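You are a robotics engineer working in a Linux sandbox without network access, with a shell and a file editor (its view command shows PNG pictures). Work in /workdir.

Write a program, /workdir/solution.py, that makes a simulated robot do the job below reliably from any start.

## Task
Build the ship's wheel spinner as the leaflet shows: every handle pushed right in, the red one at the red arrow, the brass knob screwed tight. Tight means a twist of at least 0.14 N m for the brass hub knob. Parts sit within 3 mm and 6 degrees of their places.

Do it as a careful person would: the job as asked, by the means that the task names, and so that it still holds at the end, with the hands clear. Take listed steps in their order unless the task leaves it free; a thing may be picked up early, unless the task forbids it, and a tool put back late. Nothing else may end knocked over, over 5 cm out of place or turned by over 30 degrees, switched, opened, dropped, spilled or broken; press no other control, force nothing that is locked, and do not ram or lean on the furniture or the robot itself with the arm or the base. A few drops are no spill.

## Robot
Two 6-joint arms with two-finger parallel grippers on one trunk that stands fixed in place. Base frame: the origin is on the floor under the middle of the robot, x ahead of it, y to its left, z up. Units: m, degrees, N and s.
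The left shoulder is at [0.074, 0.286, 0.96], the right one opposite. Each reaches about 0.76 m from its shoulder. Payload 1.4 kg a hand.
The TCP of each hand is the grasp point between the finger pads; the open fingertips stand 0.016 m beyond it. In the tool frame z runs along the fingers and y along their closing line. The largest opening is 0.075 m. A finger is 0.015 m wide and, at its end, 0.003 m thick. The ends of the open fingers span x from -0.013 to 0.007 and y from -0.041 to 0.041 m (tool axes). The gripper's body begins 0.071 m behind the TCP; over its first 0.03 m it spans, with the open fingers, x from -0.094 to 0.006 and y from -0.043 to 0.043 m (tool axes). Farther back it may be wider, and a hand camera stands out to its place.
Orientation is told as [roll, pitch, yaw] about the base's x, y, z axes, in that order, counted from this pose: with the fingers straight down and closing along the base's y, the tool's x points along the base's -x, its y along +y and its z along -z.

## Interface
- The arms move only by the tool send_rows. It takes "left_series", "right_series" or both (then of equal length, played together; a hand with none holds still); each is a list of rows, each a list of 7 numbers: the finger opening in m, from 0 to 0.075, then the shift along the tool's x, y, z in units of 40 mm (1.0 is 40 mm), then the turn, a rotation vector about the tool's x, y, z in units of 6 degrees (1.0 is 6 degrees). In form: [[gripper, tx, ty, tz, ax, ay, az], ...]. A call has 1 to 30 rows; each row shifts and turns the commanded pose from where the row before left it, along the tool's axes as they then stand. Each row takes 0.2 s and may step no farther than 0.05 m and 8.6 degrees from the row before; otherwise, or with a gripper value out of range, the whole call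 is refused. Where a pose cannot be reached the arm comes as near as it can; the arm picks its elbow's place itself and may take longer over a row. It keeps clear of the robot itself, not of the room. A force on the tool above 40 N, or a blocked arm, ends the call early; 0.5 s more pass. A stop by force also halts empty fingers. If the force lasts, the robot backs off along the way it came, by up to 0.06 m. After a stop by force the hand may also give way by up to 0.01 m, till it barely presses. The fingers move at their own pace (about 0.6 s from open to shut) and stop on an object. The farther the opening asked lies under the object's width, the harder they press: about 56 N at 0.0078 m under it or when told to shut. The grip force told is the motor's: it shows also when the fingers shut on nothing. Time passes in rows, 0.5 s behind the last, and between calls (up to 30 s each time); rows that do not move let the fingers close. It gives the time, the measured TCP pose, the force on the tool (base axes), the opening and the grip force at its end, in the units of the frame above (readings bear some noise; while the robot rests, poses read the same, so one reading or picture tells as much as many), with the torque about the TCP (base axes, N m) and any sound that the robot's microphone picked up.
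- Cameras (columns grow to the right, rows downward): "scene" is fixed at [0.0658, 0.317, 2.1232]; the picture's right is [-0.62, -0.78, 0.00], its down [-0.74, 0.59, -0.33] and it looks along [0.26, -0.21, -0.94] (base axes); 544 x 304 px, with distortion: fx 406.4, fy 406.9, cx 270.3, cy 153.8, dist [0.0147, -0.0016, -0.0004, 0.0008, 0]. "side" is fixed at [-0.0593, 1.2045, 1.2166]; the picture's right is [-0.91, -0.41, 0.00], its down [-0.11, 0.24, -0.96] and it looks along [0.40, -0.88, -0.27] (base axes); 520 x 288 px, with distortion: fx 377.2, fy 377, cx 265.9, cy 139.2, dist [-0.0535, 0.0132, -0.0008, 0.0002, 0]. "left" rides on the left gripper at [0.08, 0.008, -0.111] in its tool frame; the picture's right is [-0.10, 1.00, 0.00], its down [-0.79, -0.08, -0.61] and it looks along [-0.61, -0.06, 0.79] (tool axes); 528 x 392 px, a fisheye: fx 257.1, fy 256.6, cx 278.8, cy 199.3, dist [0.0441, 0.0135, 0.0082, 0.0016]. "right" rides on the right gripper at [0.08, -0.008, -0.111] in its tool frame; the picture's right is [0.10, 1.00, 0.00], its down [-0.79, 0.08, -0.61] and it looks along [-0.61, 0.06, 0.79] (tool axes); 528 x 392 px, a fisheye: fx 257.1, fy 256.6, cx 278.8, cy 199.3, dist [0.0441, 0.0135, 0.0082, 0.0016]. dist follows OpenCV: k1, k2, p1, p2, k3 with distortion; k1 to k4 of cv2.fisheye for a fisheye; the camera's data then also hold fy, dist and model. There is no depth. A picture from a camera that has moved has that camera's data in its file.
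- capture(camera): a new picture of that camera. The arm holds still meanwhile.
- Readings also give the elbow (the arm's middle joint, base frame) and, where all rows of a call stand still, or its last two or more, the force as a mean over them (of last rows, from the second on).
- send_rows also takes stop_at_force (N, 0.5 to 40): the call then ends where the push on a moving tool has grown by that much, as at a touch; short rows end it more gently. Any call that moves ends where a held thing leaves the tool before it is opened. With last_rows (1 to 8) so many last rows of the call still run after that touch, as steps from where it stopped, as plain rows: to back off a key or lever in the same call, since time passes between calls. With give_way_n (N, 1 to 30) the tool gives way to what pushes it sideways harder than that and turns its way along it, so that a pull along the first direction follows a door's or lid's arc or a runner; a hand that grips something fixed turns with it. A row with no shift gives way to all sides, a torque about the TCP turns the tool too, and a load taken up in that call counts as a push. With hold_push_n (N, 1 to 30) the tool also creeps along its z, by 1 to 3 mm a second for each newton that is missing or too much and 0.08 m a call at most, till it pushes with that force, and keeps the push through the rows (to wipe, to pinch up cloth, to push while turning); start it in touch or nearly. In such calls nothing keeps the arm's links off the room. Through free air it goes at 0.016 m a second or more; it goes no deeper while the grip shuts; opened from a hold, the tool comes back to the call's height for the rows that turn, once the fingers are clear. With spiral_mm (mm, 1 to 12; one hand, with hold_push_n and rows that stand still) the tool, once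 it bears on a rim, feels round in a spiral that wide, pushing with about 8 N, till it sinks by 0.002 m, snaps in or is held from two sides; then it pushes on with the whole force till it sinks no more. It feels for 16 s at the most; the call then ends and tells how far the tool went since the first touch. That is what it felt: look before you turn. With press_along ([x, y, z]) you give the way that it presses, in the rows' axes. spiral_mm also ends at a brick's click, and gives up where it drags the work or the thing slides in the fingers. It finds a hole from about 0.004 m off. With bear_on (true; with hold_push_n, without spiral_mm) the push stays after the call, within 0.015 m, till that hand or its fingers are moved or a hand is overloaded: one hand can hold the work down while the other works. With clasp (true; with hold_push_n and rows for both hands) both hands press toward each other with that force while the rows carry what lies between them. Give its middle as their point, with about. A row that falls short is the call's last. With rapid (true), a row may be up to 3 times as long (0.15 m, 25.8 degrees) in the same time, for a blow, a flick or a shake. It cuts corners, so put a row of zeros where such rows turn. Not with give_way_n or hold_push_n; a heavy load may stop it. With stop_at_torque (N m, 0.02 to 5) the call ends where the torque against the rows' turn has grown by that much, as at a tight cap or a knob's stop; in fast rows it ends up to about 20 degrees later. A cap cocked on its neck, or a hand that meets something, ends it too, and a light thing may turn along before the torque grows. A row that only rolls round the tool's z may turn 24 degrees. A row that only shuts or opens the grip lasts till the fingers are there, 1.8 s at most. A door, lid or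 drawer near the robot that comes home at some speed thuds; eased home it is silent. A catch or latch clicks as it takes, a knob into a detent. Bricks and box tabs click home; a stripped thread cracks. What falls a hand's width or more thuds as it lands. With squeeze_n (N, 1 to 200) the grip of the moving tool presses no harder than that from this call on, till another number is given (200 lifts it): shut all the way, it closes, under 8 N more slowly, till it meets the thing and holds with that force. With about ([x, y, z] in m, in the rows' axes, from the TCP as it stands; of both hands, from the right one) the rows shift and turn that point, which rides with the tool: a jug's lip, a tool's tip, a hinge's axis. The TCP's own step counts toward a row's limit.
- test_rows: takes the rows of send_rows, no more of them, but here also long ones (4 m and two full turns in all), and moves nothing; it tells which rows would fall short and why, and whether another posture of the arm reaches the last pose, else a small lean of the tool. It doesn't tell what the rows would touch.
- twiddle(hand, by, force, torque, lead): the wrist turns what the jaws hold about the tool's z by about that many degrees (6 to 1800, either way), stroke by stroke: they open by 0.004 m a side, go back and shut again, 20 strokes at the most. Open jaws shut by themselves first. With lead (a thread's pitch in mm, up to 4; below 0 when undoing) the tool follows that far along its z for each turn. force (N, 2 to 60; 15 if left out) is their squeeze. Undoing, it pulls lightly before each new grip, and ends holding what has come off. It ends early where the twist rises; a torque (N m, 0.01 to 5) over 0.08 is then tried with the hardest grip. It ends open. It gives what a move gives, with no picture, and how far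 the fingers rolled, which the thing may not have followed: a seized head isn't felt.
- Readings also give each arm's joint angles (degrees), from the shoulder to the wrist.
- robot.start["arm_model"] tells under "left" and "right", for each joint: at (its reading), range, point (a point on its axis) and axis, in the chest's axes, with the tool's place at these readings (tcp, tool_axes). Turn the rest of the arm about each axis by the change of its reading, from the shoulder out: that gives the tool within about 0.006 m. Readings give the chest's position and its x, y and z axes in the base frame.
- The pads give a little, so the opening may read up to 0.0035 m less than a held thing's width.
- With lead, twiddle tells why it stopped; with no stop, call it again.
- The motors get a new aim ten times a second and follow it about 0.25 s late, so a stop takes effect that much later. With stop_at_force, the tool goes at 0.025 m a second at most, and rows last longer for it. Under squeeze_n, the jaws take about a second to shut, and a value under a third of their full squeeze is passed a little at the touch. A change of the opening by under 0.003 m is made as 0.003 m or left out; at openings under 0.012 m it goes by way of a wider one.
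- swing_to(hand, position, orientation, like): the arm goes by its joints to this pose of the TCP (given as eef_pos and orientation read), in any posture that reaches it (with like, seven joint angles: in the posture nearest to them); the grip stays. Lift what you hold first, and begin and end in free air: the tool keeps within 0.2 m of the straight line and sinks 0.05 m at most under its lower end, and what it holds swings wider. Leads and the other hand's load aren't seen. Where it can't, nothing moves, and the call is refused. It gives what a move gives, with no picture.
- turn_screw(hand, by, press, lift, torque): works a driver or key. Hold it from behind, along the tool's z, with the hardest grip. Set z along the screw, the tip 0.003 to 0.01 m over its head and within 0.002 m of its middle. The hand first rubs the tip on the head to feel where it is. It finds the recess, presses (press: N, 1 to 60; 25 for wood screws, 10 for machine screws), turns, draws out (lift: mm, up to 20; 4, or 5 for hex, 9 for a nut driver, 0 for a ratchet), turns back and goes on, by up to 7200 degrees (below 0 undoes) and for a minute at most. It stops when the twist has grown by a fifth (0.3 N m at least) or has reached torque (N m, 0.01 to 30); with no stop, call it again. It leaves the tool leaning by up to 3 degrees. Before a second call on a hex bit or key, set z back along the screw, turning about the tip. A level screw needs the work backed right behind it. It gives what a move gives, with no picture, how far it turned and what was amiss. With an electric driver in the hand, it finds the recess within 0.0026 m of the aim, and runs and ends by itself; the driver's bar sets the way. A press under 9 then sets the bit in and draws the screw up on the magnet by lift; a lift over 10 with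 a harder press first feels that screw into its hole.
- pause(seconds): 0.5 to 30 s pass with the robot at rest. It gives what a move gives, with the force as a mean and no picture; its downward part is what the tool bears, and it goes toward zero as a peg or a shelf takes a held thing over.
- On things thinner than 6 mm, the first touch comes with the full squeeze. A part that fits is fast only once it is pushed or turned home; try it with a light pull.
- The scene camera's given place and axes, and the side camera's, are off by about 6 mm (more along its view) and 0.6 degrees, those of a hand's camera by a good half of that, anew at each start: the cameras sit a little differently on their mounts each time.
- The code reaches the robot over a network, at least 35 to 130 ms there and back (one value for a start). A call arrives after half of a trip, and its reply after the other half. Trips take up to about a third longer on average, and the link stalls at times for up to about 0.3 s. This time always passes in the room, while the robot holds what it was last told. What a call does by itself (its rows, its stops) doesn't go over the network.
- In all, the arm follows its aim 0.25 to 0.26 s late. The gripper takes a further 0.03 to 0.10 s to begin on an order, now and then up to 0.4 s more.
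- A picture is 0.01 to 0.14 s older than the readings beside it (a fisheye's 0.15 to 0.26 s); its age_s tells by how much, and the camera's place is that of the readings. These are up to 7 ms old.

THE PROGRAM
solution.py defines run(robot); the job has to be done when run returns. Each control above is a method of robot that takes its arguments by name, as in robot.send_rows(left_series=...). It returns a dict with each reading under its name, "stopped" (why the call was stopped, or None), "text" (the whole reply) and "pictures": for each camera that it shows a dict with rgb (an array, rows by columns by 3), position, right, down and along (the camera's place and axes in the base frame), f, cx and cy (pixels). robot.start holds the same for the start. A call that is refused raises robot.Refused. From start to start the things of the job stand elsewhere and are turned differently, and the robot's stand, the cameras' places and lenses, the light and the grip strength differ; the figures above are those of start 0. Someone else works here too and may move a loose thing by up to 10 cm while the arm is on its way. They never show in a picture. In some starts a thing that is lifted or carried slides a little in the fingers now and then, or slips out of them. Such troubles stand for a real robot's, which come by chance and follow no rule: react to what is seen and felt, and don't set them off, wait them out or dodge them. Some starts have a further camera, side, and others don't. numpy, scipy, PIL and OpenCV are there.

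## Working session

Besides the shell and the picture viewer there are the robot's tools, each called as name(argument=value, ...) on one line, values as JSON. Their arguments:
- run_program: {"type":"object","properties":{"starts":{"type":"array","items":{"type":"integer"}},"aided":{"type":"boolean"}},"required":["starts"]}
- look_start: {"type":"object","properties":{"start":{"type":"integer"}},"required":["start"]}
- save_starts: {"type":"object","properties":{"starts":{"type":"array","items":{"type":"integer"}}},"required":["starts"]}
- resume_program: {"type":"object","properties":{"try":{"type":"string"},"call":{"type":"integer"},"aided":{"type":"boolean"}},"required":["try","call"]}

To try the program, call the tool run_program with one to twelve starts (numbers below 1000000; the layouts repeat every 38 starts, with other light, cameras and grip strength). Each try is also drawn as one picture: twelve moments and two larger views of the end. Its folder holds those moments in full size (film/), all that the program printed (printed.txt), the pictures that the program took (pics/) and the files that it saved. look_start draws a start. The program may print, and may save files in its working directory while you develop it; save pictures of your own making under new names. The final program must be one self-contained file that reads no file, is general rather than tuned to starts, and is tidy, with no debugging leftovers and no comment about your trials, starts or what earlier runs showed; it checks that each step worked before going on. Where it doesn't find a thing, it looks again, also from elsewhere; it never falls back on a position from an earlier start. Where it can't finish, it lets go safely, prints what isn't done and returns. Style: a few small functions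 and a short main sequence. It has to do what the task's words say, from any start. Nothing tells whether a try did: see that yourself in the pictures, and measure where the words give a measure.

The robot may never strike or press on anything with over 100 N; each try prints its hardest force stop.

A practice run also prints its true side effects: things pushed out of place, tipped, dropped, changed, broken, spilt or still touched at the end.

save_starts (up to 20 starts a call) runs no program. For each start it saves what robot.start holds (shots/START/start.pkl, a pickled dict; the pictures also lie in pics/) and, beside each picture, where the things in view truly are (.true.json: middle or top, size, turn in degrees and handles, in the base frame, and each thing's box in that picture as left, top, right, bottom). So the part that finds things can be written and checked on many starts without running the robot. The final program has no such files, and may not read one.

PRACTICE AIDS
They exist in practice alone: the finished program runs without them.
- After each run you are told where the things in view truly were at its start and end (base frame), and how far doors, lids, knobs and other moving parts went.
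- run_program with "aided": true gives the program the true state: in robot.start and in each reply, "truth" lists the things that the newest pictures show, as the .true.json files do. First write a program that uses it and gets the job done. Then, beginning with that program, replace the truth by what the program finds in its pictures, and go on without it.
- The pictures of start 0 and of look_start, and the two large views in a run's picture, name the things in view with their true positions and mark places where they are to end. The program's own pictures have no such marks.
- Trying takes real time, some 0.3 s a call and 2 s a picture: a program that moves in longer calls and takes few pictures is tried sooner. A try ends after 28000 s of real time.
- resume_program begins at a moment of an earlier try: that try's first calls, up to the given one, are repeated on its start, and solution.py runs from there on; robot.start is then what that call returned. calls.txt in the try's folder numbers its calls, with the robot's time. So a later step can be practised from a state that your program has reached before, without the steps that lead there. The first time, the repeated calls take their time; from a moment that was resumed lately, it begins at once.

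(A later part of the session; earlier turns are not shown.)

View /workdir/runs/062_start292/film.png

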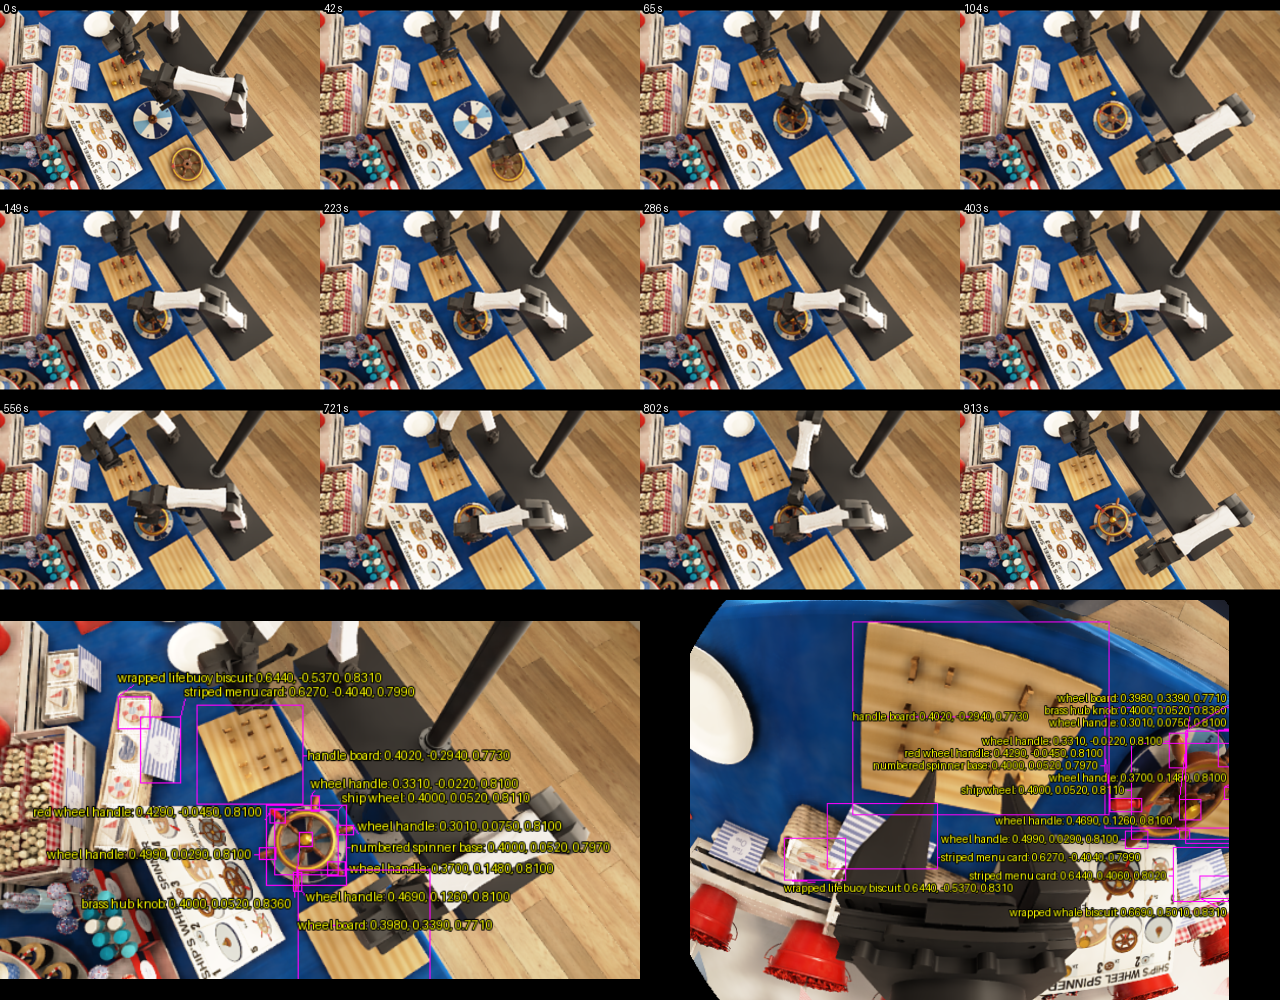

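```bash
cd /workdir && sed -n 1,500p solution.py
```

```text
"""Builds the ship's wheel spinner: the wheel onto its axle, the knob, then the six handles, the red one first.

Each part is found by fitting a model of its edges to the hand cameras' pictures, and the hands are steered by those fits.
"""
from collections import namedtuple
from contextlib import suppress
from copy import copy
from itertools import product

import cv2
import numpy as np
from numpy.linalg import inv
from scipy.ndimage import gaussian_filter1d, map_coordinates
from scipy.spatial import ConvexHull
from scipy.spatial.transform import Rotation

X, Y, Z = np.eye(3)
OPEN = 0.075


# ---------------------------------------------------------------- geometry

def pose(position=(0, 0, 0), rotation=np.eye(3)):
    T = np.eye(4)
    T[:3, :3], T[:3, 3] = rotation, position
    return T


def shift(x=0.0, y=0.0, z=0.0):
    return pose((x, y, z))


def turn(axis, degrees):
    return pose(rotation=Rotation.from_rotvec(np.radians(degrees) * np.asarray(axis, float)).as_matrix())


def above(T, height):
    return shift(z=height) @ T


def about(centre, degrees, axis=Z):
    """A turn about an axis through a pose."""
    return shift(*centre[:3, 3]) @ turn(axis, degrees) @ shift(*-centre[:3, 3])


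def apply(T, points):
    return np.asarray(points, float) @ T[:3, :3].T + T[:3, 3]


def apart(A, B):
    return np.hypot(*(A[:2, 3] - B[:2, 3]))


def rotvec(T):
    return Rotation.from_matrix(T[:3, :3]).as_rotvec()


def nudge(step):
    return pose(step[:3], Rotation.from_rotvec(step[3:6]).as_matrix())


def unit(v):
    return v / np.maximum(np.linalg.norm(v, axis=-1, keepdims=True), 1e-12)


def wrap(degrees, period=360.0):
    return (degrees + period / 2) % period - period / 2


def azimuth(v):
    return np.degrees(np.arctan2(v[1], v[0]))


def yaw(T):
    return azimuth(T[:3, 0])


def tilt(T):
    return np.degrees(np.arccos(np.clip(T[2, 2], -1, 1)))


def upright(T, height):
    """A pose stood level at a height."""
    return shift(*T[:2, 3], height) @ turn(Z, yaw(T))


def radial(degrees):
    a = np.radians(degrees)
    return np.stack([np.cos(a), np.sin(a), 0 * a], -1)


DOWN = turn(Y, 180)


def tool_pose(position, orientation):
    return pose(position, Rotation.from_euler("xyz", orientation, degrees=True).as_matrix()) @ DOWN


# ---------------------------------------------------------------- pictures

class View:
    """A picture with its camera, placed in the base frame as the robot reads it."""

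    def __init__(self, picture):
        self.rgb = picture["rgb"].astype(np.float32)
        axes = np.column_stack([picture[k] for k in ("right", "down", "along")])
        self.pose = pose(picture["position"], Rotation.from_matrix(axes).as_matrix())
        self.focal = np.array([picture["f"], picture.get("fy", picture["f"])])
        self.middle = np.array([picture["cx"], picture["cy"]])
        self.dist = np.asarray(picture.get("dist", np.zeros(5)), float)
        self.fisheye = picture.get("model") == "fisheye"
        self.clear = np.ones(self.rgb.shape[:2], np.float32)

    def project(self, points):
        p = apply(inv(self.pose), points)
        if self.fisheye:
            r = np.maximum(np.hypot(p[..., 0], p[..., 1]), 1e-9)
            t = np.minimum(np.arctan2(r, p[..., 2]), 1.5)
            xy = p[..., :2] * (t * np.polyval([*self.dist[3::-1], 1], t * t) / r)[..., None]
        else:
            k1, k2, p1, p2, k3 = self.dist
            x, y = np.moveaxis(p[..., :2] / np.maximum(p[..., 2:], 1e-3), -1, 0)
            r2 = np.minimum(x * x + y * y, 2.0)
            g = 1 + r2 * (k1 + r2 * (k2 + r2 * k3))
            xy = np.stack([x * g + 2 * p1 * x * y + p2 * (r2 + 2 * x * x),
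                           y * g + 2 * p2 * x * y + p1 * (r2 + 2 * y * y)], -1)
        return xy * self.focal + self.middle

    def sample(self, image, pixels):
        return map_coordinates(image, [pixels[..., 1], pixels[..., 0]], order=1, cval=0.0)

    def plan(self, centre, half, step):
        """The picture laid onto the centre pose's xy plane, and where that plane is seen."""
        line = np.arange(-round(half / step), round(half / step) + 1) * step
        x, y = np.meshgrid(line, line)
        pixels = self.project(apply(centre, np.stack([x, y, 0 * x], -1))).astype(np.float32)
        return [cv2.remap(image, pixels, None, cv2.INTER_LINEAR) for image in (self.rgb, self.clear)]

    def without(self, T, shapes, margin=2):
        """This view with some shapes masked out."""
        view = copy(self)
        view.clear = self.clear * (1 - silhouette(self, T, shapes, margin))
        return view


def redness(rgb):
    return rgb[..., 0]


def lightness(rgb):
    return 40 * np.log(rgb[..., 0] + 12)


def yellowness(rgb):
    return rgb[..., 1] - rgb[..., 2]


def warmth(rgb):
    return (rgb[..., 0] - rgb[..., 2]) / 2


def brownness(rgb):
    return rgb[..., 0] - 1.3 * rgb[..., 1]


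def ratio(rgb, a, b):
    return np.log((rgb[..., a] + 8) / (rgb[..., b] + 8))


def brassiness(rgb):
    return rgb[..., 1] - 1.7 * rgb[..., 2]


def greenness(rgb):
    return rgb[..., 1]


def liveliness(rgb):
    return rgb.max(-1) - rgb.min(-1) / 2


def circle(radius, height=0.0, first=0.0, last=360.0, count=48):
    return radial(np.linspace(first, last, count)) * radius + Z * height


def segment(a, b, count):
    return np.linspace(a, b, count)


def box(low, high):
    return np.stack(np.meshgrid(*zip(low, high)), -1).reshape(-1, 3)


def lathe(profile):
    """Corners of a turned shape about z, from (height, radius) pairs."""
    return np.vstack([circle(r, z, count=37)[:-1] for z, r in profile])


def outline(view, T, corners, gap=3.0):
    """The silhouette of a convex shape, anticlockwise as seen, with a point every `gap` pixels."""
    rays = unit(corners - apply(inv(T), view.pose[:3, 3]))
    ahead = unit(unit(rays).max(0) + unit(rays).min(0))
    right = unit(np.cross(ahead, np.eye(3)[np.argmin(abs(ahead))]))
    flat = rays @ np.column_stack([right, np.cross(right, ahead)]) / np.maximum(rays @ ahead, 0.02)[:, None]
    order = cv2.convexHull(np.float32(1000 * flat), returnPoints=False).ravel()
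    order = np.r_[order, order[0]]
    way = np.r_[0, np.cumsum(np.linalg.norm(np.diff(rays[order], axis=0), axis=1))] * view.focal[0]
    at = np.linspace(0, way[-1], max(int(way[-1] / gap), 12))
    return np.column_stack([np.interp(at, way, c) for c in corners[order].T])


def flanks(view, T, profile, count):
    """The two side edges of a shape turned about x, from (x, radius) pairs."""
    along = np.linspace(profile[0][0], profile[-1][0], count)
    radius = np.interp(along, *zip(*profile))
    eye = apply(inv(T), view.pose[:3, 3])
    half = np.arccos(np.clip((radius + np.gradient(radius, along) * (eye[0] - along)) / np.hypot(*eye[1:]), -0.5, 0.5))
    angles = [np.arctan2(eye[2], eye[1]) + side * half for side in (1, -1)]
    return [np.column_stack([along, radius * np.cos(a), radius * np.sin(a)])[::way] for a, way in zip(angles, (1, -1))]


def silhouette(view, T, shapes, margin=0):
    mask = np.zeros(view.clear.shape, np.uint8)
    for corners in shapes:
        pixels = view.project(apply(T, outline(view, T, corners)))
        cv2.fillPoly(mask, [np.round(pixels * 16).astype(np.int32)], 1, shift=4)
    grow = cv2.dilate if margin > 0 else cv2.erode
    return grow(mask, np.ones((2 * abs(margin) + 1,) * 2, np.uint8)).astype(np.float32)


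def seek_edges(view, T, lines, span):
    """For each model point the strongest edge across its line.

    A line is (points, colour measure, mask or None); the measure is higher on its left as seen.
    Returns the points, the edges' pixels, their normals, and which points have an edge.
    """
    offsets = np.arange(-span - 2, span + 2.01, 0.5)
    found = []
    for points, measure, free in lines:
        pixels = view.project(apply(T, points))
        normals = unit(np.gradient(pixels, axis=0))[:, ::-1] * [1, -1]
        across = pixels[:, None] + normals[:, None] * offsets[:, None]
        colours = np.stack([view.sample(view.rgb[..., c], across) for c in range(3)], -1)
        slope = 2 * gaussian_filter1d(measure(colours), 1.5, axis=1, order=1, mode="nearest")
        peak = np.argmax((slope * (1 - 0.4 * (offsets / span) ** 2))[:, 4:-4], axis=1) + 4
        rows = np.arange(len(peak))
        a, b, c = (slope[rows, peak + k] for k in (-1, 0, 1))
        offset = offsets[peak] + 0.5 * np.clip(0.5 * (a - c) / np.minimum(a - 2 * b + c, -1e-6), -2, 2)
        edges = pixels + normals * offset[:, None]
        clear = view.clear if free is None else view.clear * free
        seen = view.sample(clear, pixels) > 0.99
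        good = (b > 2.5) & (b > 0.95 * np.maximum(a, c)) & (view.sample(view.clear, edges) > 0.99)
        found.append((points[seen], edges[seen], normals[seen], good[seen]))
    return [np.concatenate(part) for part in zip(*found)]


# A model in a view, with its slack: how far its pose may be off along and about its own axes (m and degrees).
Body = namedtuple("Body", "view pose model slack")
FIXED = [0, 0, 0, 0, 0, 0]
FLAT = [0.01, 0.01, 0, 0, 0, 8]
LOOSE = [0.015, 0.015, 0.015, 5, 5, 8]


def fit(bodies, spans, common=FIXED):
    """Moves models onto the edges in a picture: each by its own slack, and all together by a common one.

    Returns for each its pose and the share of its visible edge points that agree with it.
    """
    view, first = bodies[0].view, bodies[0].pose
    slack = np.ravel(np.array([common] + [body.slack for body in bodies]) * np.r_[1, 1, 1, np.radians([1, 1, 1])])
    basis = np.diag(slack)[slack > 0]

    def placed(amounts):
        group, *own = map(nudge, (amounts @ basis).reshape(-1, 6))
        return [first @ group @ inv(first) @ body.pose @ step for body, step in zip(bodies, own)]

    def misses(amounts):
        pixels = view.project(np.vstack([apply(T, found[0]) for T, found in zip(placed(amounts), sought)]))
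        return np.sum((pixels - edges) * normals, axis=1)

    amounts = np.zeros(len(basis))
    for span in spans:
        lines = [body.model(body.view, T) for body, T in zip(bodies, placed(amounts))]
        sought = [seek_edges(body.view, T, own, span) for body, T, own in zip(bodies, placed(amounts), lines)]
        _, edges, normals, good = (np.concatenate(part) for part in zip(*sought))
        if good.sum() < 10:
            return [(body.pose, 0.0) for body in bodies]
        miss = misses(amounts)
        slopes = np.column_stack([(misses(amounts + e / 1000) - miss) * 1000 for e in np.eye(len(basis))])
        for _ in range(8):
            weighted = slopes.T * good / (1 + (miss / max(span / 4, 0.5)) ** 2) ** 1.5
            change = -np.linalg.solve(weighted @ slopes + np.eye(len(basis)), weighted @ miss + amounts)
            amounts, miss = amounts + change, miss + slopes @ change
    agreeing = np.split(good & (abs(miss) < 0.8), np.cumsum([len(found[0]) for found in sought])[:-1])
    return [(T, agree.sum() / max(len(agree), 0.15 * sum(len(line[0]) for line in own), 20))
            for T, agree, own in zip(placed(amounts), agreeing, lines)]


# ---------------------------------------------------------------- the parts

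TABLE = 0.76
DISC_TOP, BOARD_TOP = TABLE + 0.016, TABLE + 0.009
WHEEL_THICK, WHEEL_TOP = 0.022, 0.046       # the top of the mounted wheel, over the disc
STUD_TOP = 0.0595
RIM_IN, RIM_OUT = 0.066, 0.086
LYING = 0.0082                              # a handle's axis over what it lies on
COLLAR, PEG_TIP = 0.016, 0.031              # along a handle, from its middle

CRADLES = [shift(x, y, 0.019) @ turn(Z, 90) for y in (0.0632, -0.0618) for x in (-0.022, -0.08, 0.036)]
BOARD_SHAPE = box((-0.12, -0.135, -0.009), (0.12, 0.135, 0))
POST = [lathe([(0, 0.0265), (0.012, 0.015)]), lathe([(0.012, 0.015), (0.024, 0.016)]),
        lathe([(0.024, 0.007), (STUD_TOP, 0.005)])]
KNOB_SHAPE = lathe([(0.005, 0.0151), (0.0163, 0.0156), (0.0211, 0.0115), (0.023, 0.004)])
KNOB_FOOT = lathe([(-0.002, 0.009), (0.003, 0.009)])
BULB, NECK, PEG = (apply(turn(Y, 90), lathe(profile)) for profile in (
    [(-0.031, 0.005), (-0.024, 0.009), (-0.007, 0.0083), (0.0085, 0.0052)],
    [(0.0085, 0.0052), (0.012, 0.0075), (COLLAR, 0.0075)],
    [(COLLAR, 0.005), (0.030, 0.005), (PEG_TIP, 0.004)]))
HANDLE_SHAPES = [BULB, NECK, PEG]
RIM_HULL = lathe([(0, 0.0845), (-0.002, 0.0867), (-0.02, 0.0867), (-WHEEL_THICK, 0.0855)])
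HUB = lathe([(0, 0.022), (-WHEEL_THICK, 0.022)])
SPOKE_PROFILE = [(0.022, 0.0065), (0.027, 0.0065), (0.0315, 0.0045), (0.0445, 0.007), (0.058, 0.0045), (0.062, 0.0065)]
SPOKE_AXES = [turn(Z, a) @ shift(z=-WHEEL_THICK / 2) for a in range(0, 360, 60)]
SPOKES = [apply(axis @ turn(Y, 90), lathe(SPOKE_PROFILE)) for axis in SPOKE_AXES]
RIM = [np.vstack([circle(r, z, a, a + 20, 3) for r in (RIM_IN, RIM_OUT) for z in (0, -WHEEL_THICK)])
       for a in range(0, 360, 20)]
WHEEL_SHAPES = RIM + SPOKES + [HUB]

# A finger in the tool's axes: at each z, the x of its slanted edge and its thickness.
FINGER_Z = np.array([-62, -41, -25, -13, -1, 5, 12, 16]) / 1000
FINGER_BACK = np.array([-58, -43, -33, -25.7, -18.1, -13.3, -7.3, -3]) / 1000
FINGER_THICK = np.array([27, 19.4, 12.7, 7.7, 5.5, 4.4, 3.1, 2.5]) / 1000


def finger_edge(z, side, opening, outer):
    x = np.full(len(z), 0.006) if outer else np.interp(z, FINGER_Z, FINGER_BACK)
    return np.column_stack([x, side * (opening / 2 + outer * np.interp(z, FINGER_Z, FINGER_THICK)), z])


def gripper_shapes(opening):
    shapes = [box((-0.094, -0.06, -0.105), (0.008, 0.06, -0.061))]
    for side in (1, -1):
        for z in (FINGER_Z[:4], FINGER_Z[3:]):
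            outer = finger_edge(z, side, opening, True)
            inner = outer * [1, 0, 1] + [0, side * opening / 2, 0]
            shapes.append(np.vstack([outer, inner, finger_edge(z, side, opening, False)]))
    return shapes


def fingers_model(view, T):
    lines = []
    for side in (1, -1):
        lines.append((finger_edge(np.linspace(0.011, -0.03, 24), side, OPEN, False)[::-side], liveliness, None))
        lines.append((finger_edge(np.linspace(0.012, -0.04, 36), side, OPEN, True)[::side], liveliness, None))
    return lines


def base_model(view, T):
    """The dial's white border and the edges of its eight fields."""
    free = 1 - silhouette(view, T, POST, 2)
    lines = [(circle(0.109, count=140), redness, free)]
    for k in range(8):
        lines.append((segment(0.032 * radial(45 * k), 0.102 * radial(45 * k), 24)[::1 if k % 2 else -1], redness, free))
    return lines


def board_model(view, T):
    return [(outline(view, T, BOARD_SHAPE, 4), warmth, None)]


def hole_edge(angle):
    around = np.linspace(2 * np.pi, 0, 25)
    return apply(turn(Z, angle), np.column_stack(
        [np.full(25, RIM_OUT), 0.0054 * np.cos(around), 0.0054 * np.sin(around) - WHEEL_THICK / 2]))


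def wheel_model(view, T):
    """The outline, the brass inlay, the spokes and the holes that face the camera."""
    lines = [(outline(view, T, RIM_HULL, 6), brownness, None),
             (circle(0.080, count=120), yellowness, None), (circle(0.0735, count=120)[::-1], yellowness, None)]
    free = 1 - silhouette(view, T, RIM + [HUB, lathe([(0, 0.017), (0.035, 0.017)])], 2)
    for axis in SPOKE_AXES:
        lines += [(apply(axis, edge), brownness, free) for edge in flanks(view, T @ axis, SPOKE_PROFILE, 20)]
    eye = apply(inv(T), view.pose[:3, 3])
    for angle in range(0, 360, 60):
        if unit(eye - RIM_OUT * radial(angle)) @ radial(angle) > 0.45:
            lines.append((hole_edge(angle), lightness, None))
    return lines


def handle_model(view, T):
    bulb, neck = (1 - silhouette(view, T, [shape], 1) for shape in (BULB, NECK))
    return [(outline(view, T, BULB, 2), brownness, neck), (outline(view, T, NECK, 2), brownness, bulb)]


def held_handle_model(view, T):
    return handle_model(view, T) + [(outline(view, T, PEG, 2), warmth, 1 - silhouette(view, T, [BULB, NECK], 1))]


def knob_model(view, T):
    """The knob's outline, and the near side of its shoulder."""
    near = azimuth(apply(inv(T), view.pose[:3, 3]))
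    return [(outline(view, T, KNOB_SHAPE, 2), brassiness, 1 - silhouette(view, T, [KNOB_FOOT], 1)),
            (circle(0.0155, 0.0163, near - 55, near + 55, 16), greenness, None)]


# ---------------------------------------------------------------- searching

def match(image, seen, template, weight):
    """Normalised correlation of a template with the seen part of an image, lower where little is seen."""
    def over(a, b):
        return cv2.filter2D(np.float64(a), -1, np.float64(b), borderType=cv2.BORDER_CONSTANT)

    count = np.maximum(over(seen, weight), 1e-6)
    mean_i, mean_t = over(seen * image, weight) / count, over(seen, weight * template) / count
    spread_i = over(seen * image ** 2, weight) / count - mean_i ** 2
    spread_t = over(seen, weight * template ** 2) / count - mean_t ** 2
    both = over(seen * image, weight * template) / count - mean_i * mean_t
    return both / np.sqrt((np.abs(spread_i) + 0.004) * (np.abs(spread_t) + 1e-3)) * np.sqrt(count / max(weight.sum(), 1))


def search(view, near, reach, part, count):
    """The likeliest poses of a part within `reach` of a pose, in that pose's plane."""
    rgb, seen = view.plan(near, reach + part.size, part.step)
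    image = part.tone(rgb)
    line = np.arange(-round(part.size / part.step), round(part.size / part.step) + 1) * part.step
    grid = np.stack([*np.meshgrid(line, line), np.zeros((len(line),) * 2)], -1)
    eye = apply(inv(near), view.pose[:3, 3])
    scores = np.array([match(image, seen, *part.draw(*np.moveaxis(apply(back, grid), -1, 0)[:2], apply(back, eye)))
                       for back in (turn(Z, -a) for a in part.yaws)])
    rows, columns = (np.indices(image.shape) - len(image) // 2) * part.step
    best = np.where(np.hypot(rows, columns) <= reach, scores.max(0), -1)
    found = []
    for _ in range(count):
        at = np.unravel_index(np.argmax(best), best.shape)
        if best[at] > 0.25:
            found.append(near @ shift(columns[at], rows[at]) @ turn(Z, part.yaws[np.argmax(scores[:, at[0], at[1]])]))
        best[np.hypot(rows - rows[at], columns - columns[at]) < 0.028] = -1
    return found


def draw_base(x, y, eye):
    r, field = np.hypot(x, y), (np.degrees(np.arctan2(y, x)) // 45 % 4).astype(int)
    return np.where(r < 0.109, np.array([0.5, 1, 0.1, 1])[field], 0.05), (r > 0.035) & (r < 0.13)


def draw_board(x, y, eye):
    beyond = np.maximum(abs(x) - 0.12, abs(y) - 0.135)
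    return 1.0 * (beyond < 0), abs(beyond) < 0.03


def draw_shapes(shapes, margin):
    """Draws what the shapes cover of their xy plane, seen from the eye, and a margin (mm) around it."""
    def draw(x, y, eye):
        image = np.zeros((601, 601), np.uint8)
        for corners in shapes:
            flat = eye[:2] + (corners[:, :2] - eye[:2]) * eye[2] / np.maximum(eye[2] - corners[:, 2:], 0.01)
            cv2.fillConvexPoly(image, cv2.convexHull(np.int32(flat * 1000 + 300.5)), 1)
        at = np.int32(y * 1000 + 300.5), np.int32(x * 1000 + 300.5)
        return 1.0 * image[at], cv2.distanceTransform(1 - image, cv2.DIST_L2, 3)[at] < margin
    return draw


def dial_tone(rgb):
    return rgb[..., 0] / 200


def pine_tone(rgb):
    return np.clip(ratio(rgb, 0, 2) + 0.8, 0, 1)


def brown_tone(rgb):
    return np.clip((ratio(rgb, 0, 1) - 0.25) / 0.4, 0, 1)


def brass_tone(rgb):
    return np.clip((ratio(rgb, 1, 2) - 0.6) / 0.6, 0, 1)


# How a part is searched for (its tone, its picture, half that picture's size, its grain, its turns) and then
# fitted (its edges, the turn at which they repeat, its slack, the share of the edges that must agree).
Part = namedtuple("Part", "name tone draw size step yaws model period slack enough")
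BASE = Part("base", dial_tone, draw_base, 0.13, 0.004, range(0, 180, 10), base_model, 90, LOOSE, 0.7)
BOARD = Part("handle board", pine_tone, draw_board, 0.2, 0.006, range(-30, 31, 6), board_model, 180, LOOSE, 0.6)
WHEEL = Part("wheel", brown_tone, draw_shapes(WHEEL_SHAPES, 20), 0.14, 0.003, range(-30, 30, 6), wheel_model, 60, LOOSE, 0.5)
KNOB = Part("knob", brass_tone, draw_shapes([KNOB_SHAPE], 14), 0.07, 0.002, [0], knob_model, 360, FLAT, 0.4)
HANDLE = Part("handle", brown_tone, draw_shapes([BULB, NECK], 8), 0.05, 0.002, range(0, 360, 15),
              handle_model, 360, FLAT, 0.45)
HELD_HANDLE = HANDLE._replace(model=held_handle_model, slack=[0.002, 0, 0.0015, 0, 3, 0])


def track(view, part, guess, slack=None):
    """Fits a part near a guess, searching first narrowly and then more widely for its edges."""
    body = Body(view, guess, part.model, part.slack if slack is None else slack)
    return max((fit([body], spans)[0] for spans in ((5, 3, 2, 2), (16, 12, 8, 5, 3, 2, 2))), key=lambda found: found[1])


def find(view, part, near, reach, count=2):
    """The places of a part that the picture bears out, the best first: (pose, share) pairs."""
    found = []
```

```bash
cd /workdir && sed -n 500,1000p solution.py
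```

```text
    found = []
    for T, share in sorted((track(view, part, T) for T in search(view, near, reach, part, count)), key=lambda f: -f[1]):
        if share >= part.enough and all(apart(T, other) > 0.035 for other, _ in found):
            found.append((T, share))
    return found


def sight(view, part, near, reach=0.13):
    """The pose of a part that was last seen at `near`, or None."""
    T, share = track(view, part, near)
    if share < part.enough + 0.15:
        T, share = max([(T, share)] + find(view, part, near, reach), key=lambda found: found[1])
    if share >= part.enough:
        return T @ turn(Z, part.period * round(wrap(yaw(near) - yaw(T)) / part.period))


def arrow_marks(view, T):
    """How red the wheel's inlay is over each spoke."""
    spots = np.array([apply(turn(Z, a), box((0.0735, -0.002, 0), (0.078, 0.002, 0))) for a in range(0, 360, 60)])
    return np.mean(view.sample(ratio(view.rgb, 0, 1) * view.clear, view.project(apply(T, spots))), axis=1)


def handle_colour(view, T):
    """What is seen where a handle would be at T: "red", "brown" or "none"; None if the place is hidden."""
    tone, bulb = ratio(view.rgb, 0, 1), silhouette(view, T, [BULB], -1)
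    around = silhouette(view, T, [BULB], 10) - silhouette(view, T, HANDLE_SHAPES, 3)
    inside, outside = (tone[mask * view.clear > 0] for mask in (bulb, around))
    if len(inside) < max(0.7 * bulb.sum(), 40) or len(outside) < 40:
        return None
    if np.median(inside) < np.median(outside) + 0.11:
        return "none"
    return "red" if np.median(inside) > 0.95 else "brown"


# ---------------------------------------------------------------- the hands

class Failed(Exception):
    """A step did not work out."""


class Slipped(Failed):
    """A thing left the fingers, over this place."""

    def __init__(self, place):
        super().__init__("a part slipped out of the fingers")
        self.place = place


def held_pose(position, heading, lean):
    """A tool pose whose fingers lean away from the camera, toward `heading`, and close level."""
    return shift(*position) @ turn(Z, heading) @ turn(Y, -lean) @ DOWN


class Hand:
    """One arm with its camera. Its poses are the readings, corrected by what it last saw at rest."""

    def __init__(self, robot, name):
        self.robot, self.name = robot, name
        shoulder = np.array(robot.start["arm_model"][name]["point"][0])
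        self.root = np.array(robot.start["chest position"]) + shoulder * [1, 1, 0]
        self.tilt, self.offset, self.opening = np.eye(3), np.zeros(3), OPEN
        self.held = self.taken_at = None        # a held thing in the tool's axes, and the reading where it was taken
        self.note(robot.start)
        self.told_mount = inv(self.read) @ View(robot.start["pictures"][name]).pose
        self.mounts = []
        self.find_mount(robot.start["pictures"][name])

    def note(self, reply):
        self.read = tool_pose(reply[f"{self.name}_eef_pos"], reply[f"{self.name}_orientation"])
        self.width = reply[f"{self.name}_gripper_width"]
        self.stopped = reply["stopped"]

    @property
    def pose(self):
        return pose(self.read[:3, 3] + self.offset, self.tilt @ self.read[:3, :3])

    def as_read(self, T):
        return pose(T[:3, 3] - self.offset, self.tilt.T @ T[:3, :3])

    def bearing(self, T):
        return azimuth(T[:3, 3] - self.root)

    def ease(self, T):
        """How many degrees the joints keep from their limits, and the elbow from straight, at a tool pose."""
        T = self.as_read(T)
        wrist = apply(T, (-0.0435, 0, -0.167)) - self.root
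        arm = turn(Z, -azimuth(wrist))
        wrist, (x, _, z) = apply(arm, wrist), (arm @ T)[:3, :3].T
        lean = np.arctan2(z[0], -z[2])
        out, up = wrist[0] - 0.02 - 0.074 * np.sin(lean), wrist[2] + 0.074 * np.cos(lean)
        bend = (out ** 2 + up ** 2 - 0.264 ** 2 - 0.252 ** 2) / (2 * 0.264 * 0.252)
        if bend >= 1:
            return -28 - 100 * (bend - 1)
        bend = np.arccos(bend)
        forearm = np.arctan2(up, out) - np.arctan2(0.264 * np.sin(bend), 0.252 + 0.264 * np.cos(bend))
        pitch = np.degrees(forearm - lean) + 76.2
        roll = np.degrees(np.arccos(np.clip(-x @ (np.cos(lean), 0, np.sin(lean)), -1, 1)))
        return min(np.degrees(bend) - 28, 88 - abs(pitch), 88 - np.degrees(np.arcsin(abs(z[1]))), 118 - roll)

    def eased(self, T):
        """A pose, with the fingers leaning further outward where the arm would be too straight."""
        poses = {lean: about(T, -lean, radial(self.bearing(T) + 90)) @ T for lean in range(0, 21, 4)}
        return poses[max(poses, key=lambda lean: min(self.ease(poses[lean]), 4) - 0.1 * lean)]

    def play(self, path, **options):
        """Runs through tool poses, one row each."""
        poses = [self.read] + [self.as_read(T) for T in path]
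        steps = [inv(a) @ b for a, b in zip(poses, poses[1:])]
        rows = [[float(v) for v in (self.opening, *step[:3, 3] / 0.04, *np.degrees(rotvec(step)) / 6)] for step in steps]
        for first in range(0, len(rows), 30):
            try:
                self.note(self.robot.send_rows(**{f"{self.name}_series": rows[first:first + 30]}, **options))
            except self.robot.Refused as why:
                raise Failed(f"a move was refused: {why}")
            if self.held is not None and self.width < 0.008:
                place, self.held = self.pose @ self.held, None
                raise Slipped(place)
            if self.stopped:
                break

    def line(self, target, step=0.02):
        start = self.pose
        way, spin = target[:3, 3] - start[:3, 3], rotvec(inv(start) @ target)
        count = int(max(np.linalg.norm(way) / step, np.degrees(np.linalg.norm(spin)) / 7)) + 1
        return [shift(*way * f) @ start @ nudge(np.r_[0, 0, 0, spin * f]) for f in np.arange(1, count + 1) / count]

    def miss(self, target):
        step = inv(self.pose) @ target
        return max(np.linalg.norm(step[:3, 3]), 0.05 * np.linalg.norm(rotvec(step)))

    def move(self, target, within=0.004, step=0.02):
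        for _ in range(4):
            self.play(self.line(target, step))
            if self.miss(target) < within:
                return
            if self.stopped:
                raise Failed(f"the {self.name} hand was stopped on its way")
        if self.miss(target) > 0.015:
            raise Failed(f"the {self.name} hand does not reach its aim")

    def travel(self, target, height, within=0.004):
        """Goes to a pose, crossing at a height if it is not near."""
        if apart(self.pose, target) > 0.03:
            if self.pose[2, 3] < height - 0.01:
                self.move(self.eased(above(self.pose, height - self.pose[2, 3])), 0.012)
            if target[2, 3] < height - 0.01:
                self.move(self.eased(above(target, height - target[2, 3])), 0.012)
        self.move(target, within)

    def push(self, direction, force, rows):
        self.play([self.pose] * rows, hold_push_n=force, press_along=(self.pose[:3, :3].T @ direction).tolist())

    def grip(self, opening):
        if opening > 0:
            self.held = None
        self.opening = opening
        for _ in range(3):
            self.play([self.pose] * 3)
            if not self.stopped:
                return

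    def find_mount(self, picture):
        """Places the camera on the hand by where it sees the open fingers, searching wider till they fit well."""
        view, fits = View(picture), []
        view.pose = self.told_mount
        for step in sorted(product((0, -0.005, 0.005, -0.01, 0.01), repeat=3), key=np.linalg.norm):
            fingers = Body(view, shift(*step), fingers_model, [0.005] * 3 + [0.3] * 3)
            T, share = fit([fingers], (10, 6, 3, 2))[0]
            fits.append((share, inv(T) @ self.told_mount))
            if share > 0.85 and len(fits) >= 7:
                break
        self.mounts.append(max(fits, key=lambda found: found[0]))
        self.mount = max(self.mounts, key=lambda found: found[0])[1]

    def look(self):
        self.note(self.robot.pause(seconds=0.5))
        picture = self.robot.capture(camera=self.name)["pictures"][self.name]
        if self.width > OPEN - 0.0005 and len(self.mounts) < 4:
            self.find_mount(picture)
        view = View(picture)
        view.pose = self.pose @ self.mount
        view.clear = 1 - silhouette(view, self.pose, gripper_shapes(self.width), 3)
        rows, columns = np.indices(view.clear.shape)
        view.clear[np.hypot(columns - view.middle[0], rows - view.middle[1]) > 300] = 0
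        view.clear = cv2.erode(view.clear, np.ones((3, 3)), borderValue=0)
        return view

    def level(self, view, T, height):
        """Corrects the hand and its view by a thing seen at T that truly lies level at `height`."""
        before, tcp = self.pose, self.pose[:3, 3]
        righting = nudge(np.r_[0, 0, 0, np.cross(T[:3, 2], Z)])
        self.tilt = righting[:3, :3] @ self.tilt
        self.offset[2] += height - (tcp + apply(righting, T[:3, 3] - tcp))[2]
        view.pose = self.pose @ inv(before) @ view.pose
        return upright(self.pose @ inv(before) @ T, height)


# ---------------------------------------------------------------- looking and taking

CLEAR = 0.885           # fingertips pass over everything at this height
LEANS = (10, 15, 20, 25, 30, 35, 40)


class Job:
    """The hands, and where the things were last seen. Till then: the middle of the area to search."""

    def __init__(self, robot):
        self.left, self.right = Hand(robot, "left"), Hand(robot, "right")
        self.board = shift(0.46, -0.2, BOARD_TOP)
        self.base = shift(0.46, 0.1, DISC_TOP)
        self.wheel = shift(0.43, 0.42, BOARD_TOP + WHEEL_THICK)
        self.knob = self.first_board = None
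        self.home = None        # where the base stood before the hands worked on it
        self.avoid = []         # places at which the wheel is better not taken
        self.fallen = None      # where the part of the present step slipped out
        self.started = False    # whether that part is on its stud or in its hole
        self.failures = 0       # of the present step
        self.handles = 0        # how many are right in


def easiest(options, poses, cost):
    """The cheapest option among those whose (hand, pose) pairs all lie well within reach."""
    return max(options, key=lambda option: min(12, *(hand.ease(T) for hand, T in poses(option))) - cost(option))


def gaze(hand, place):
    """Holds the camera over a place, so that the fingers do not hide it."""
    def over(lean):
        return held_pose(place[:3, 3], hand.bearing(place), lean) @ shift(-0.026, 0, -0.15)
    hand.travel(over(easiest((0, *LEANS), lambda lean: [(hand, over(lean))], lambda lean: 0.1 * lean)), CLEAR, 0.015)


def views(hand, place, from_here=True):
    """Pictures of a place: from where the hand is, from over it and from around it."""
    if from_here:
        yield hand.look()
    for aside in ((0, 0), (-0.05, 0.08), (-0.05, -0.08), (0.05, 0)):
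        gaze(hand, shift(*aside) @ place)
        yield hand.look()


def look_for(hand, part, near, reach, from_here=True):
    for view in views(hand, near, from_here):
        T = sight(view, part, near, reach)
        if T is not None:
            return view, T
    raise Failed(f"the {part.name} is not to be seen")


def survey(job):
    job.board = job.first_board = job.right.level(*look_for(job.right, BOARD, job.board, 0.2, False), BOARD_TOP)
    park(job.right)
    job.base = job.left.level(*look_for(job.left, BASE, job.base, 0.22, False), DISC_TOP)
    job.knob = job.board @ shift(0.06, 0)


def approach(hand, thing, grip_on, see, heights):
    """Comes down over a thing, looking again at each height and following if it has moved."""
    for height in heights:
        for _ in range(4):
            hand.travel(above(grip_on(thing), height), CLEAR, 0.003)
            thing = see(thing)
            if hand.miss(above(grip_on(thing), height)) < 0.015 + 0.25 * height:
                break
        else:
            raise Failed("the hand does not get over the thing")
    return thing


def take(hand, grip, width):
    """Goes down to a grip and shuts the fingers, which must then have the right width between them."""
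    if apart(hand.pose, grip) > 0.009:
        hand.move(above(grip, hand.pose[2, 3] - grip[2, 3]))
    for within in (0.0015, 0.0025):
        if hand.miss(grip) > within:
            hand.move(grip, within, 0.008)
    opening = hand.opening
    hand.grip(0)
    if abs(hand.width - width) > 0.0022:
        let_go(hand, opening)
        raise Failed(f"the {hand.name} hand missed its grip")
    hand.taken_at = hand.read


def let_go(hand, opening):
    hand.grip(opening)
    hand.move(hand.eased(above(hand.pose, 0.045)), 0.01, 0.012)


def park(hand):
    rest = held_pose((0.32, 0.3 * np.sign(hand.root[1]), 0.95), 0, 10)
    if hand.miss(rest) > 0.03:
        hand.travel(rest, CLEAR, 0.02)


def stand_back(hand):
    """Sets a held thing down where it was taken, lets go and withdraws, as far as each of these can be done."""
    if hand.held is not None:
        with suppress(Failed):
            hand.travel(above(hand.pose @ inv(hand.read) @ hand.taken_at, 0.02), CLEAR, 0.002)
            hand.push(-Z, 3, 10)
    if hand.opening == 0:
        with suppress(Failed):
            let_go(hand, min(hand.width + 0.02, OPEN))
    with suppress(Failed):
        park(hand)


# ---------------------------------------------------------------- the wheel

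RIM_WIDTH, RIM_OPENING = 0.0215, 0.045
AT_REST = [0.0002, 0.0002, 0.0002, 0.3, 0.3, 8]     # the wheel's play on its axle
GRIPPED = [0.001, 0.001, 0.001, 2, 2, 8]


def rim_grip(wheel, angle, side, lean):
    """A grip on the rim at an angle between two spokes; the fingers lean along the rim to one side."""
    heading = angle + 90 * side
    return wheel @ held_pose(0.0755 * radial(angle) - 0.001 * Z - 0.007 * radial(heading), heading, lean)


def seat_of(job):
    return shift(*job.base[:2, 3], DISC_TOP + WHEEL_TOP)


def base_under(view, wheel, facing):
    """The base under a wheel. Little of its dial may show, so it is tried at several turns."""
    view, under = view.without(wheel, WHEEL_SHAPES), wheel @ shift(z=-WHEEL_TOP) @ turn(Z, facing - yaw(wheel))
    for angle in (0, -7, 7, -14, 14):
        base = sight(view, BASE, under @ turn(Z, angle), 0.01)
        if base is not None:
            return base
    return under


def see_spinner(job, hand, view, play=AT_REST):
    """Finds the base with the wheel on it, and levels the hand by both. A wheel with no play keeps its place on the base."""
    on_base = inv(job.base) @ job.wheel
    wheel = sight(view, WHEEL, job.wheel) if any(play) else None
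    if wheel is not None:
        base = base_under(view, wheel, yaw(job.base))
        on_base = shift(z=WHEEL_TOP) @ turn(Z, yaw(inv(base) @ wheel))
    else:
        base = sight(view.without(job.wheel, WHEEL_SHAPES, 4), BASE, job.base)
        if base is None:
            return False
    bodies = [Body(view.without(base @ on_base, WHEEL_SHAPES), base, base_model, FIXED),
              Body(view, base @ on_base, wheel_model, play)]
    (base, _), (wheel, _) = fit(bodies, (4, 3, 2, 2), LOOSE)
    job.base = hand.level(view, base, DISC_TOP)
    job.wheel = job.base @ inv(base) @ wheel
    return True


def find_spinner(job, hand, from_here=True):
    for view in views(hand, job.wheel, from_here):
        if see_spinner(job, hand, view):
            return view
    raise Failed("the wheel is not to be seen on its base")


def find_wheel(job, from_here=True, reach=0.13):
    view, T = look_for(job.left, WHEEL, job.wheel, reach, from_here)
    job.wheel = job.left.level(view, T, job.wheel[2, 3]) if tilt(T) < 8 else T
    return view


def plan_rim_grip(job):
    """A grip away from the places to avoid, and the yaw at which the wheel is then best set down."""
    hand = job.left

    def poses(way):
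        *grip, goal = way
        return [(hand, above(rim_grip(T, *grip), h)) for T in (job.wheel, seat_of(job) @ turn(Z, goal)) for h in (0, 0.08)]

    def cost(way):
        grips = [T for _, T in poses(way)[::2]]
        return (0.1 * way[2] + 0.05 * sum(abs(wrap(azimuth(-T[:3, 0]) - hand.bearing(T))) for T in grips)
                + 14 * sum(apart(grips[0], place) < 0.045 for place in job.avoid))

    ways = [(angle, side, lean, hand.bearing(job.base) + aside - angle - 90 * side)
            for angle, side, lean, aside in product(range(30, 360, 60), (1, -1), LEANS[:5], (-40, -20, 0, 20, 40))]
    return easiest(ways, poses, cost)


def pick_wheel(job):
    """Takes the wheel, clear of the peg in the middle of its board; returns the yaw at which to set it down."""
    hand = job.left

    def see(_):
        find_wheel(job)
        return job.wheel

    hand.opening = RIM_OPENING
    if job.fallen is not None:
        job.wheel, job.fallen = upright(job.fallen, BOARD_TOP + WHEEL_THICK), None
    view = find_wheel(job, False, 0.25)
    board = sight(view.without(job.wheel, WHEEL_SHAPES), BOARD, shift(*job.wheel[:2, 3], BOARD_TOP))
    if board is not None:
        job.avoid.append(board)
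    for _ in range(3):
        planned, (*grip, goal) = job.wheel, plan_rim_grip(job)
        approach(hand, job.wheel, lambda T: rim_grip(T, *grip), see, [0.08])
        if apart(planned, job.wheel) < 0.015 and abs(wrap(yaw(planned) - yaw(job.wheel))) < 10:
            break
    approach(hand, job.wheel, lambda T: rim_grip(T, *grip), see, [0.03])
    job.avoid.append(rim_grip(job.wheel, *grip))
    take(hand, rim_grip(job.wheel, *grip), RIM_WIDTH)
    hand.held = inv(hand.pose) @ job.wheel
    hand.move(above(hand.pose, 0.035), 0.01, 0.008)
    check_held_wheel(hand, hand.look())
    return goal


def check_held_wheel(hand, view):
    """Finds the wheel in the hand, where the fingertips must still reach well down its rim."""
    wheel = sight(view, WHEEL, hand.pose @ hand.held, 0.03)
    if wheel is None or (inv(wheel) @ hand.pose @ shift(z=0.016))[2, 3] > -0.008:
        raise Failed("the wheel has slid in the fingers")
    hand.held = inv(hand.pose) @ wheel


def see_held_wheel(job):
    """Finds the wheel in the hand and the base under it; returns the wheel's place over its seat."""
    hand = job.left
    for view in views(hand, job.base):
        check_held_wheel(hand, view)
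        base = sight(view.without(hand.pose @ hand.held, WHEEL_SHAPES), BASE, job.base)
        if base is not None:
            job.base = hand.level(view, base, DISC_TOP)
            return inv(seat_of(job)) @ hand.pose @ hand.held
    raise Failed("the base is not to be seen under the wheel")


def lower_wheel(job, goal):
    """Centres the held wheel over the axle and lowers it; where the hub catches, it is lifted and centred again."""
    hand = job.left

    def aim(height):
        return above(seat_of(job), height) @ turn(Z, goal) @ inv(hand.held)

    def centre(height, within):
        for _ in range(8):
            hand.travel(aim(height), CLEAR, within)
            over = see_held_wheel(job)
            if np.hypot(*over[:2, 3]) < within and tilt(over) < 1.5:
                return

    centre(0.06, 0.004)
    centre(0.042, 0.002)
    for _ in range(6):
        centre(0.028, 0.0009)
        hand.play(hand.line(aim(0.012), 0.003))
        over = see_held_wheel(job)
        if over[2, 3] < 0.0175:
            hand.play(hand.line(aim(0), 0.003))
            return
    raise Failed("the wheel does not go onto the axle")


def is_seated(job):
    view, wheel = look_for(job.left, WHEEL, job.wheel, 0.13)
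    base = sight(view.without(wheel, WHEEL_SHAPES), BASE, job.base)
    job.wheel, over = wheel, inv(job.base if base is None else base) @ wheel
    return np.linalg.norm(over[:3, 3] - WHEEL_TOP * Z) < 0.003 and tilt(over) < 4


def mount_wheel(job):
    lower_wheel(job, pick_wheel(job))
    job.wheel = upright(job.left.pose @ job.left.held, DISC_TOP + WHEEL_TOP)
    let_go(job.left, RIM_OPENING)
    if not is_seated(job):
        raise Failed("the wheel does not sit on its axle")


# ---------------------------------------------------------------- the knob

KNOB_WIDTH, KNOB_OPENING = 0.0305, 0.048
ON_THREAD, SCREWED_DOWN = 0.0555, 0.048        # the knob's foot over the disc
ON_AXIS = [0.0001, 0.0001, 0.003, 0, 0, 0]


def knob_grip(knob, heading, lean):
    return held_pose(knob[:3, 3] + 0.012 * Z, heading, lean) @ shift(z=-0.01)


def on_axle(job, height):
    return shift(*job.base[:2, 3], DISC_TOP + height)


def ground(job, T):
    """The height of what lies under a place."""
    if np.all(abs(apply(inv(job.board), T[:3, 3])[:2]) < (0.12, 0.135)):
        return BOARD_TOP
    return DISC_TOP if apart(T, job.base) < 0.112 else TABLE


def see_board(job, hand, view):
    """Finds the handle board, and levels the hand by it."""
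    board = sight(view, BOARD, job.board)
    if board is not None:
```

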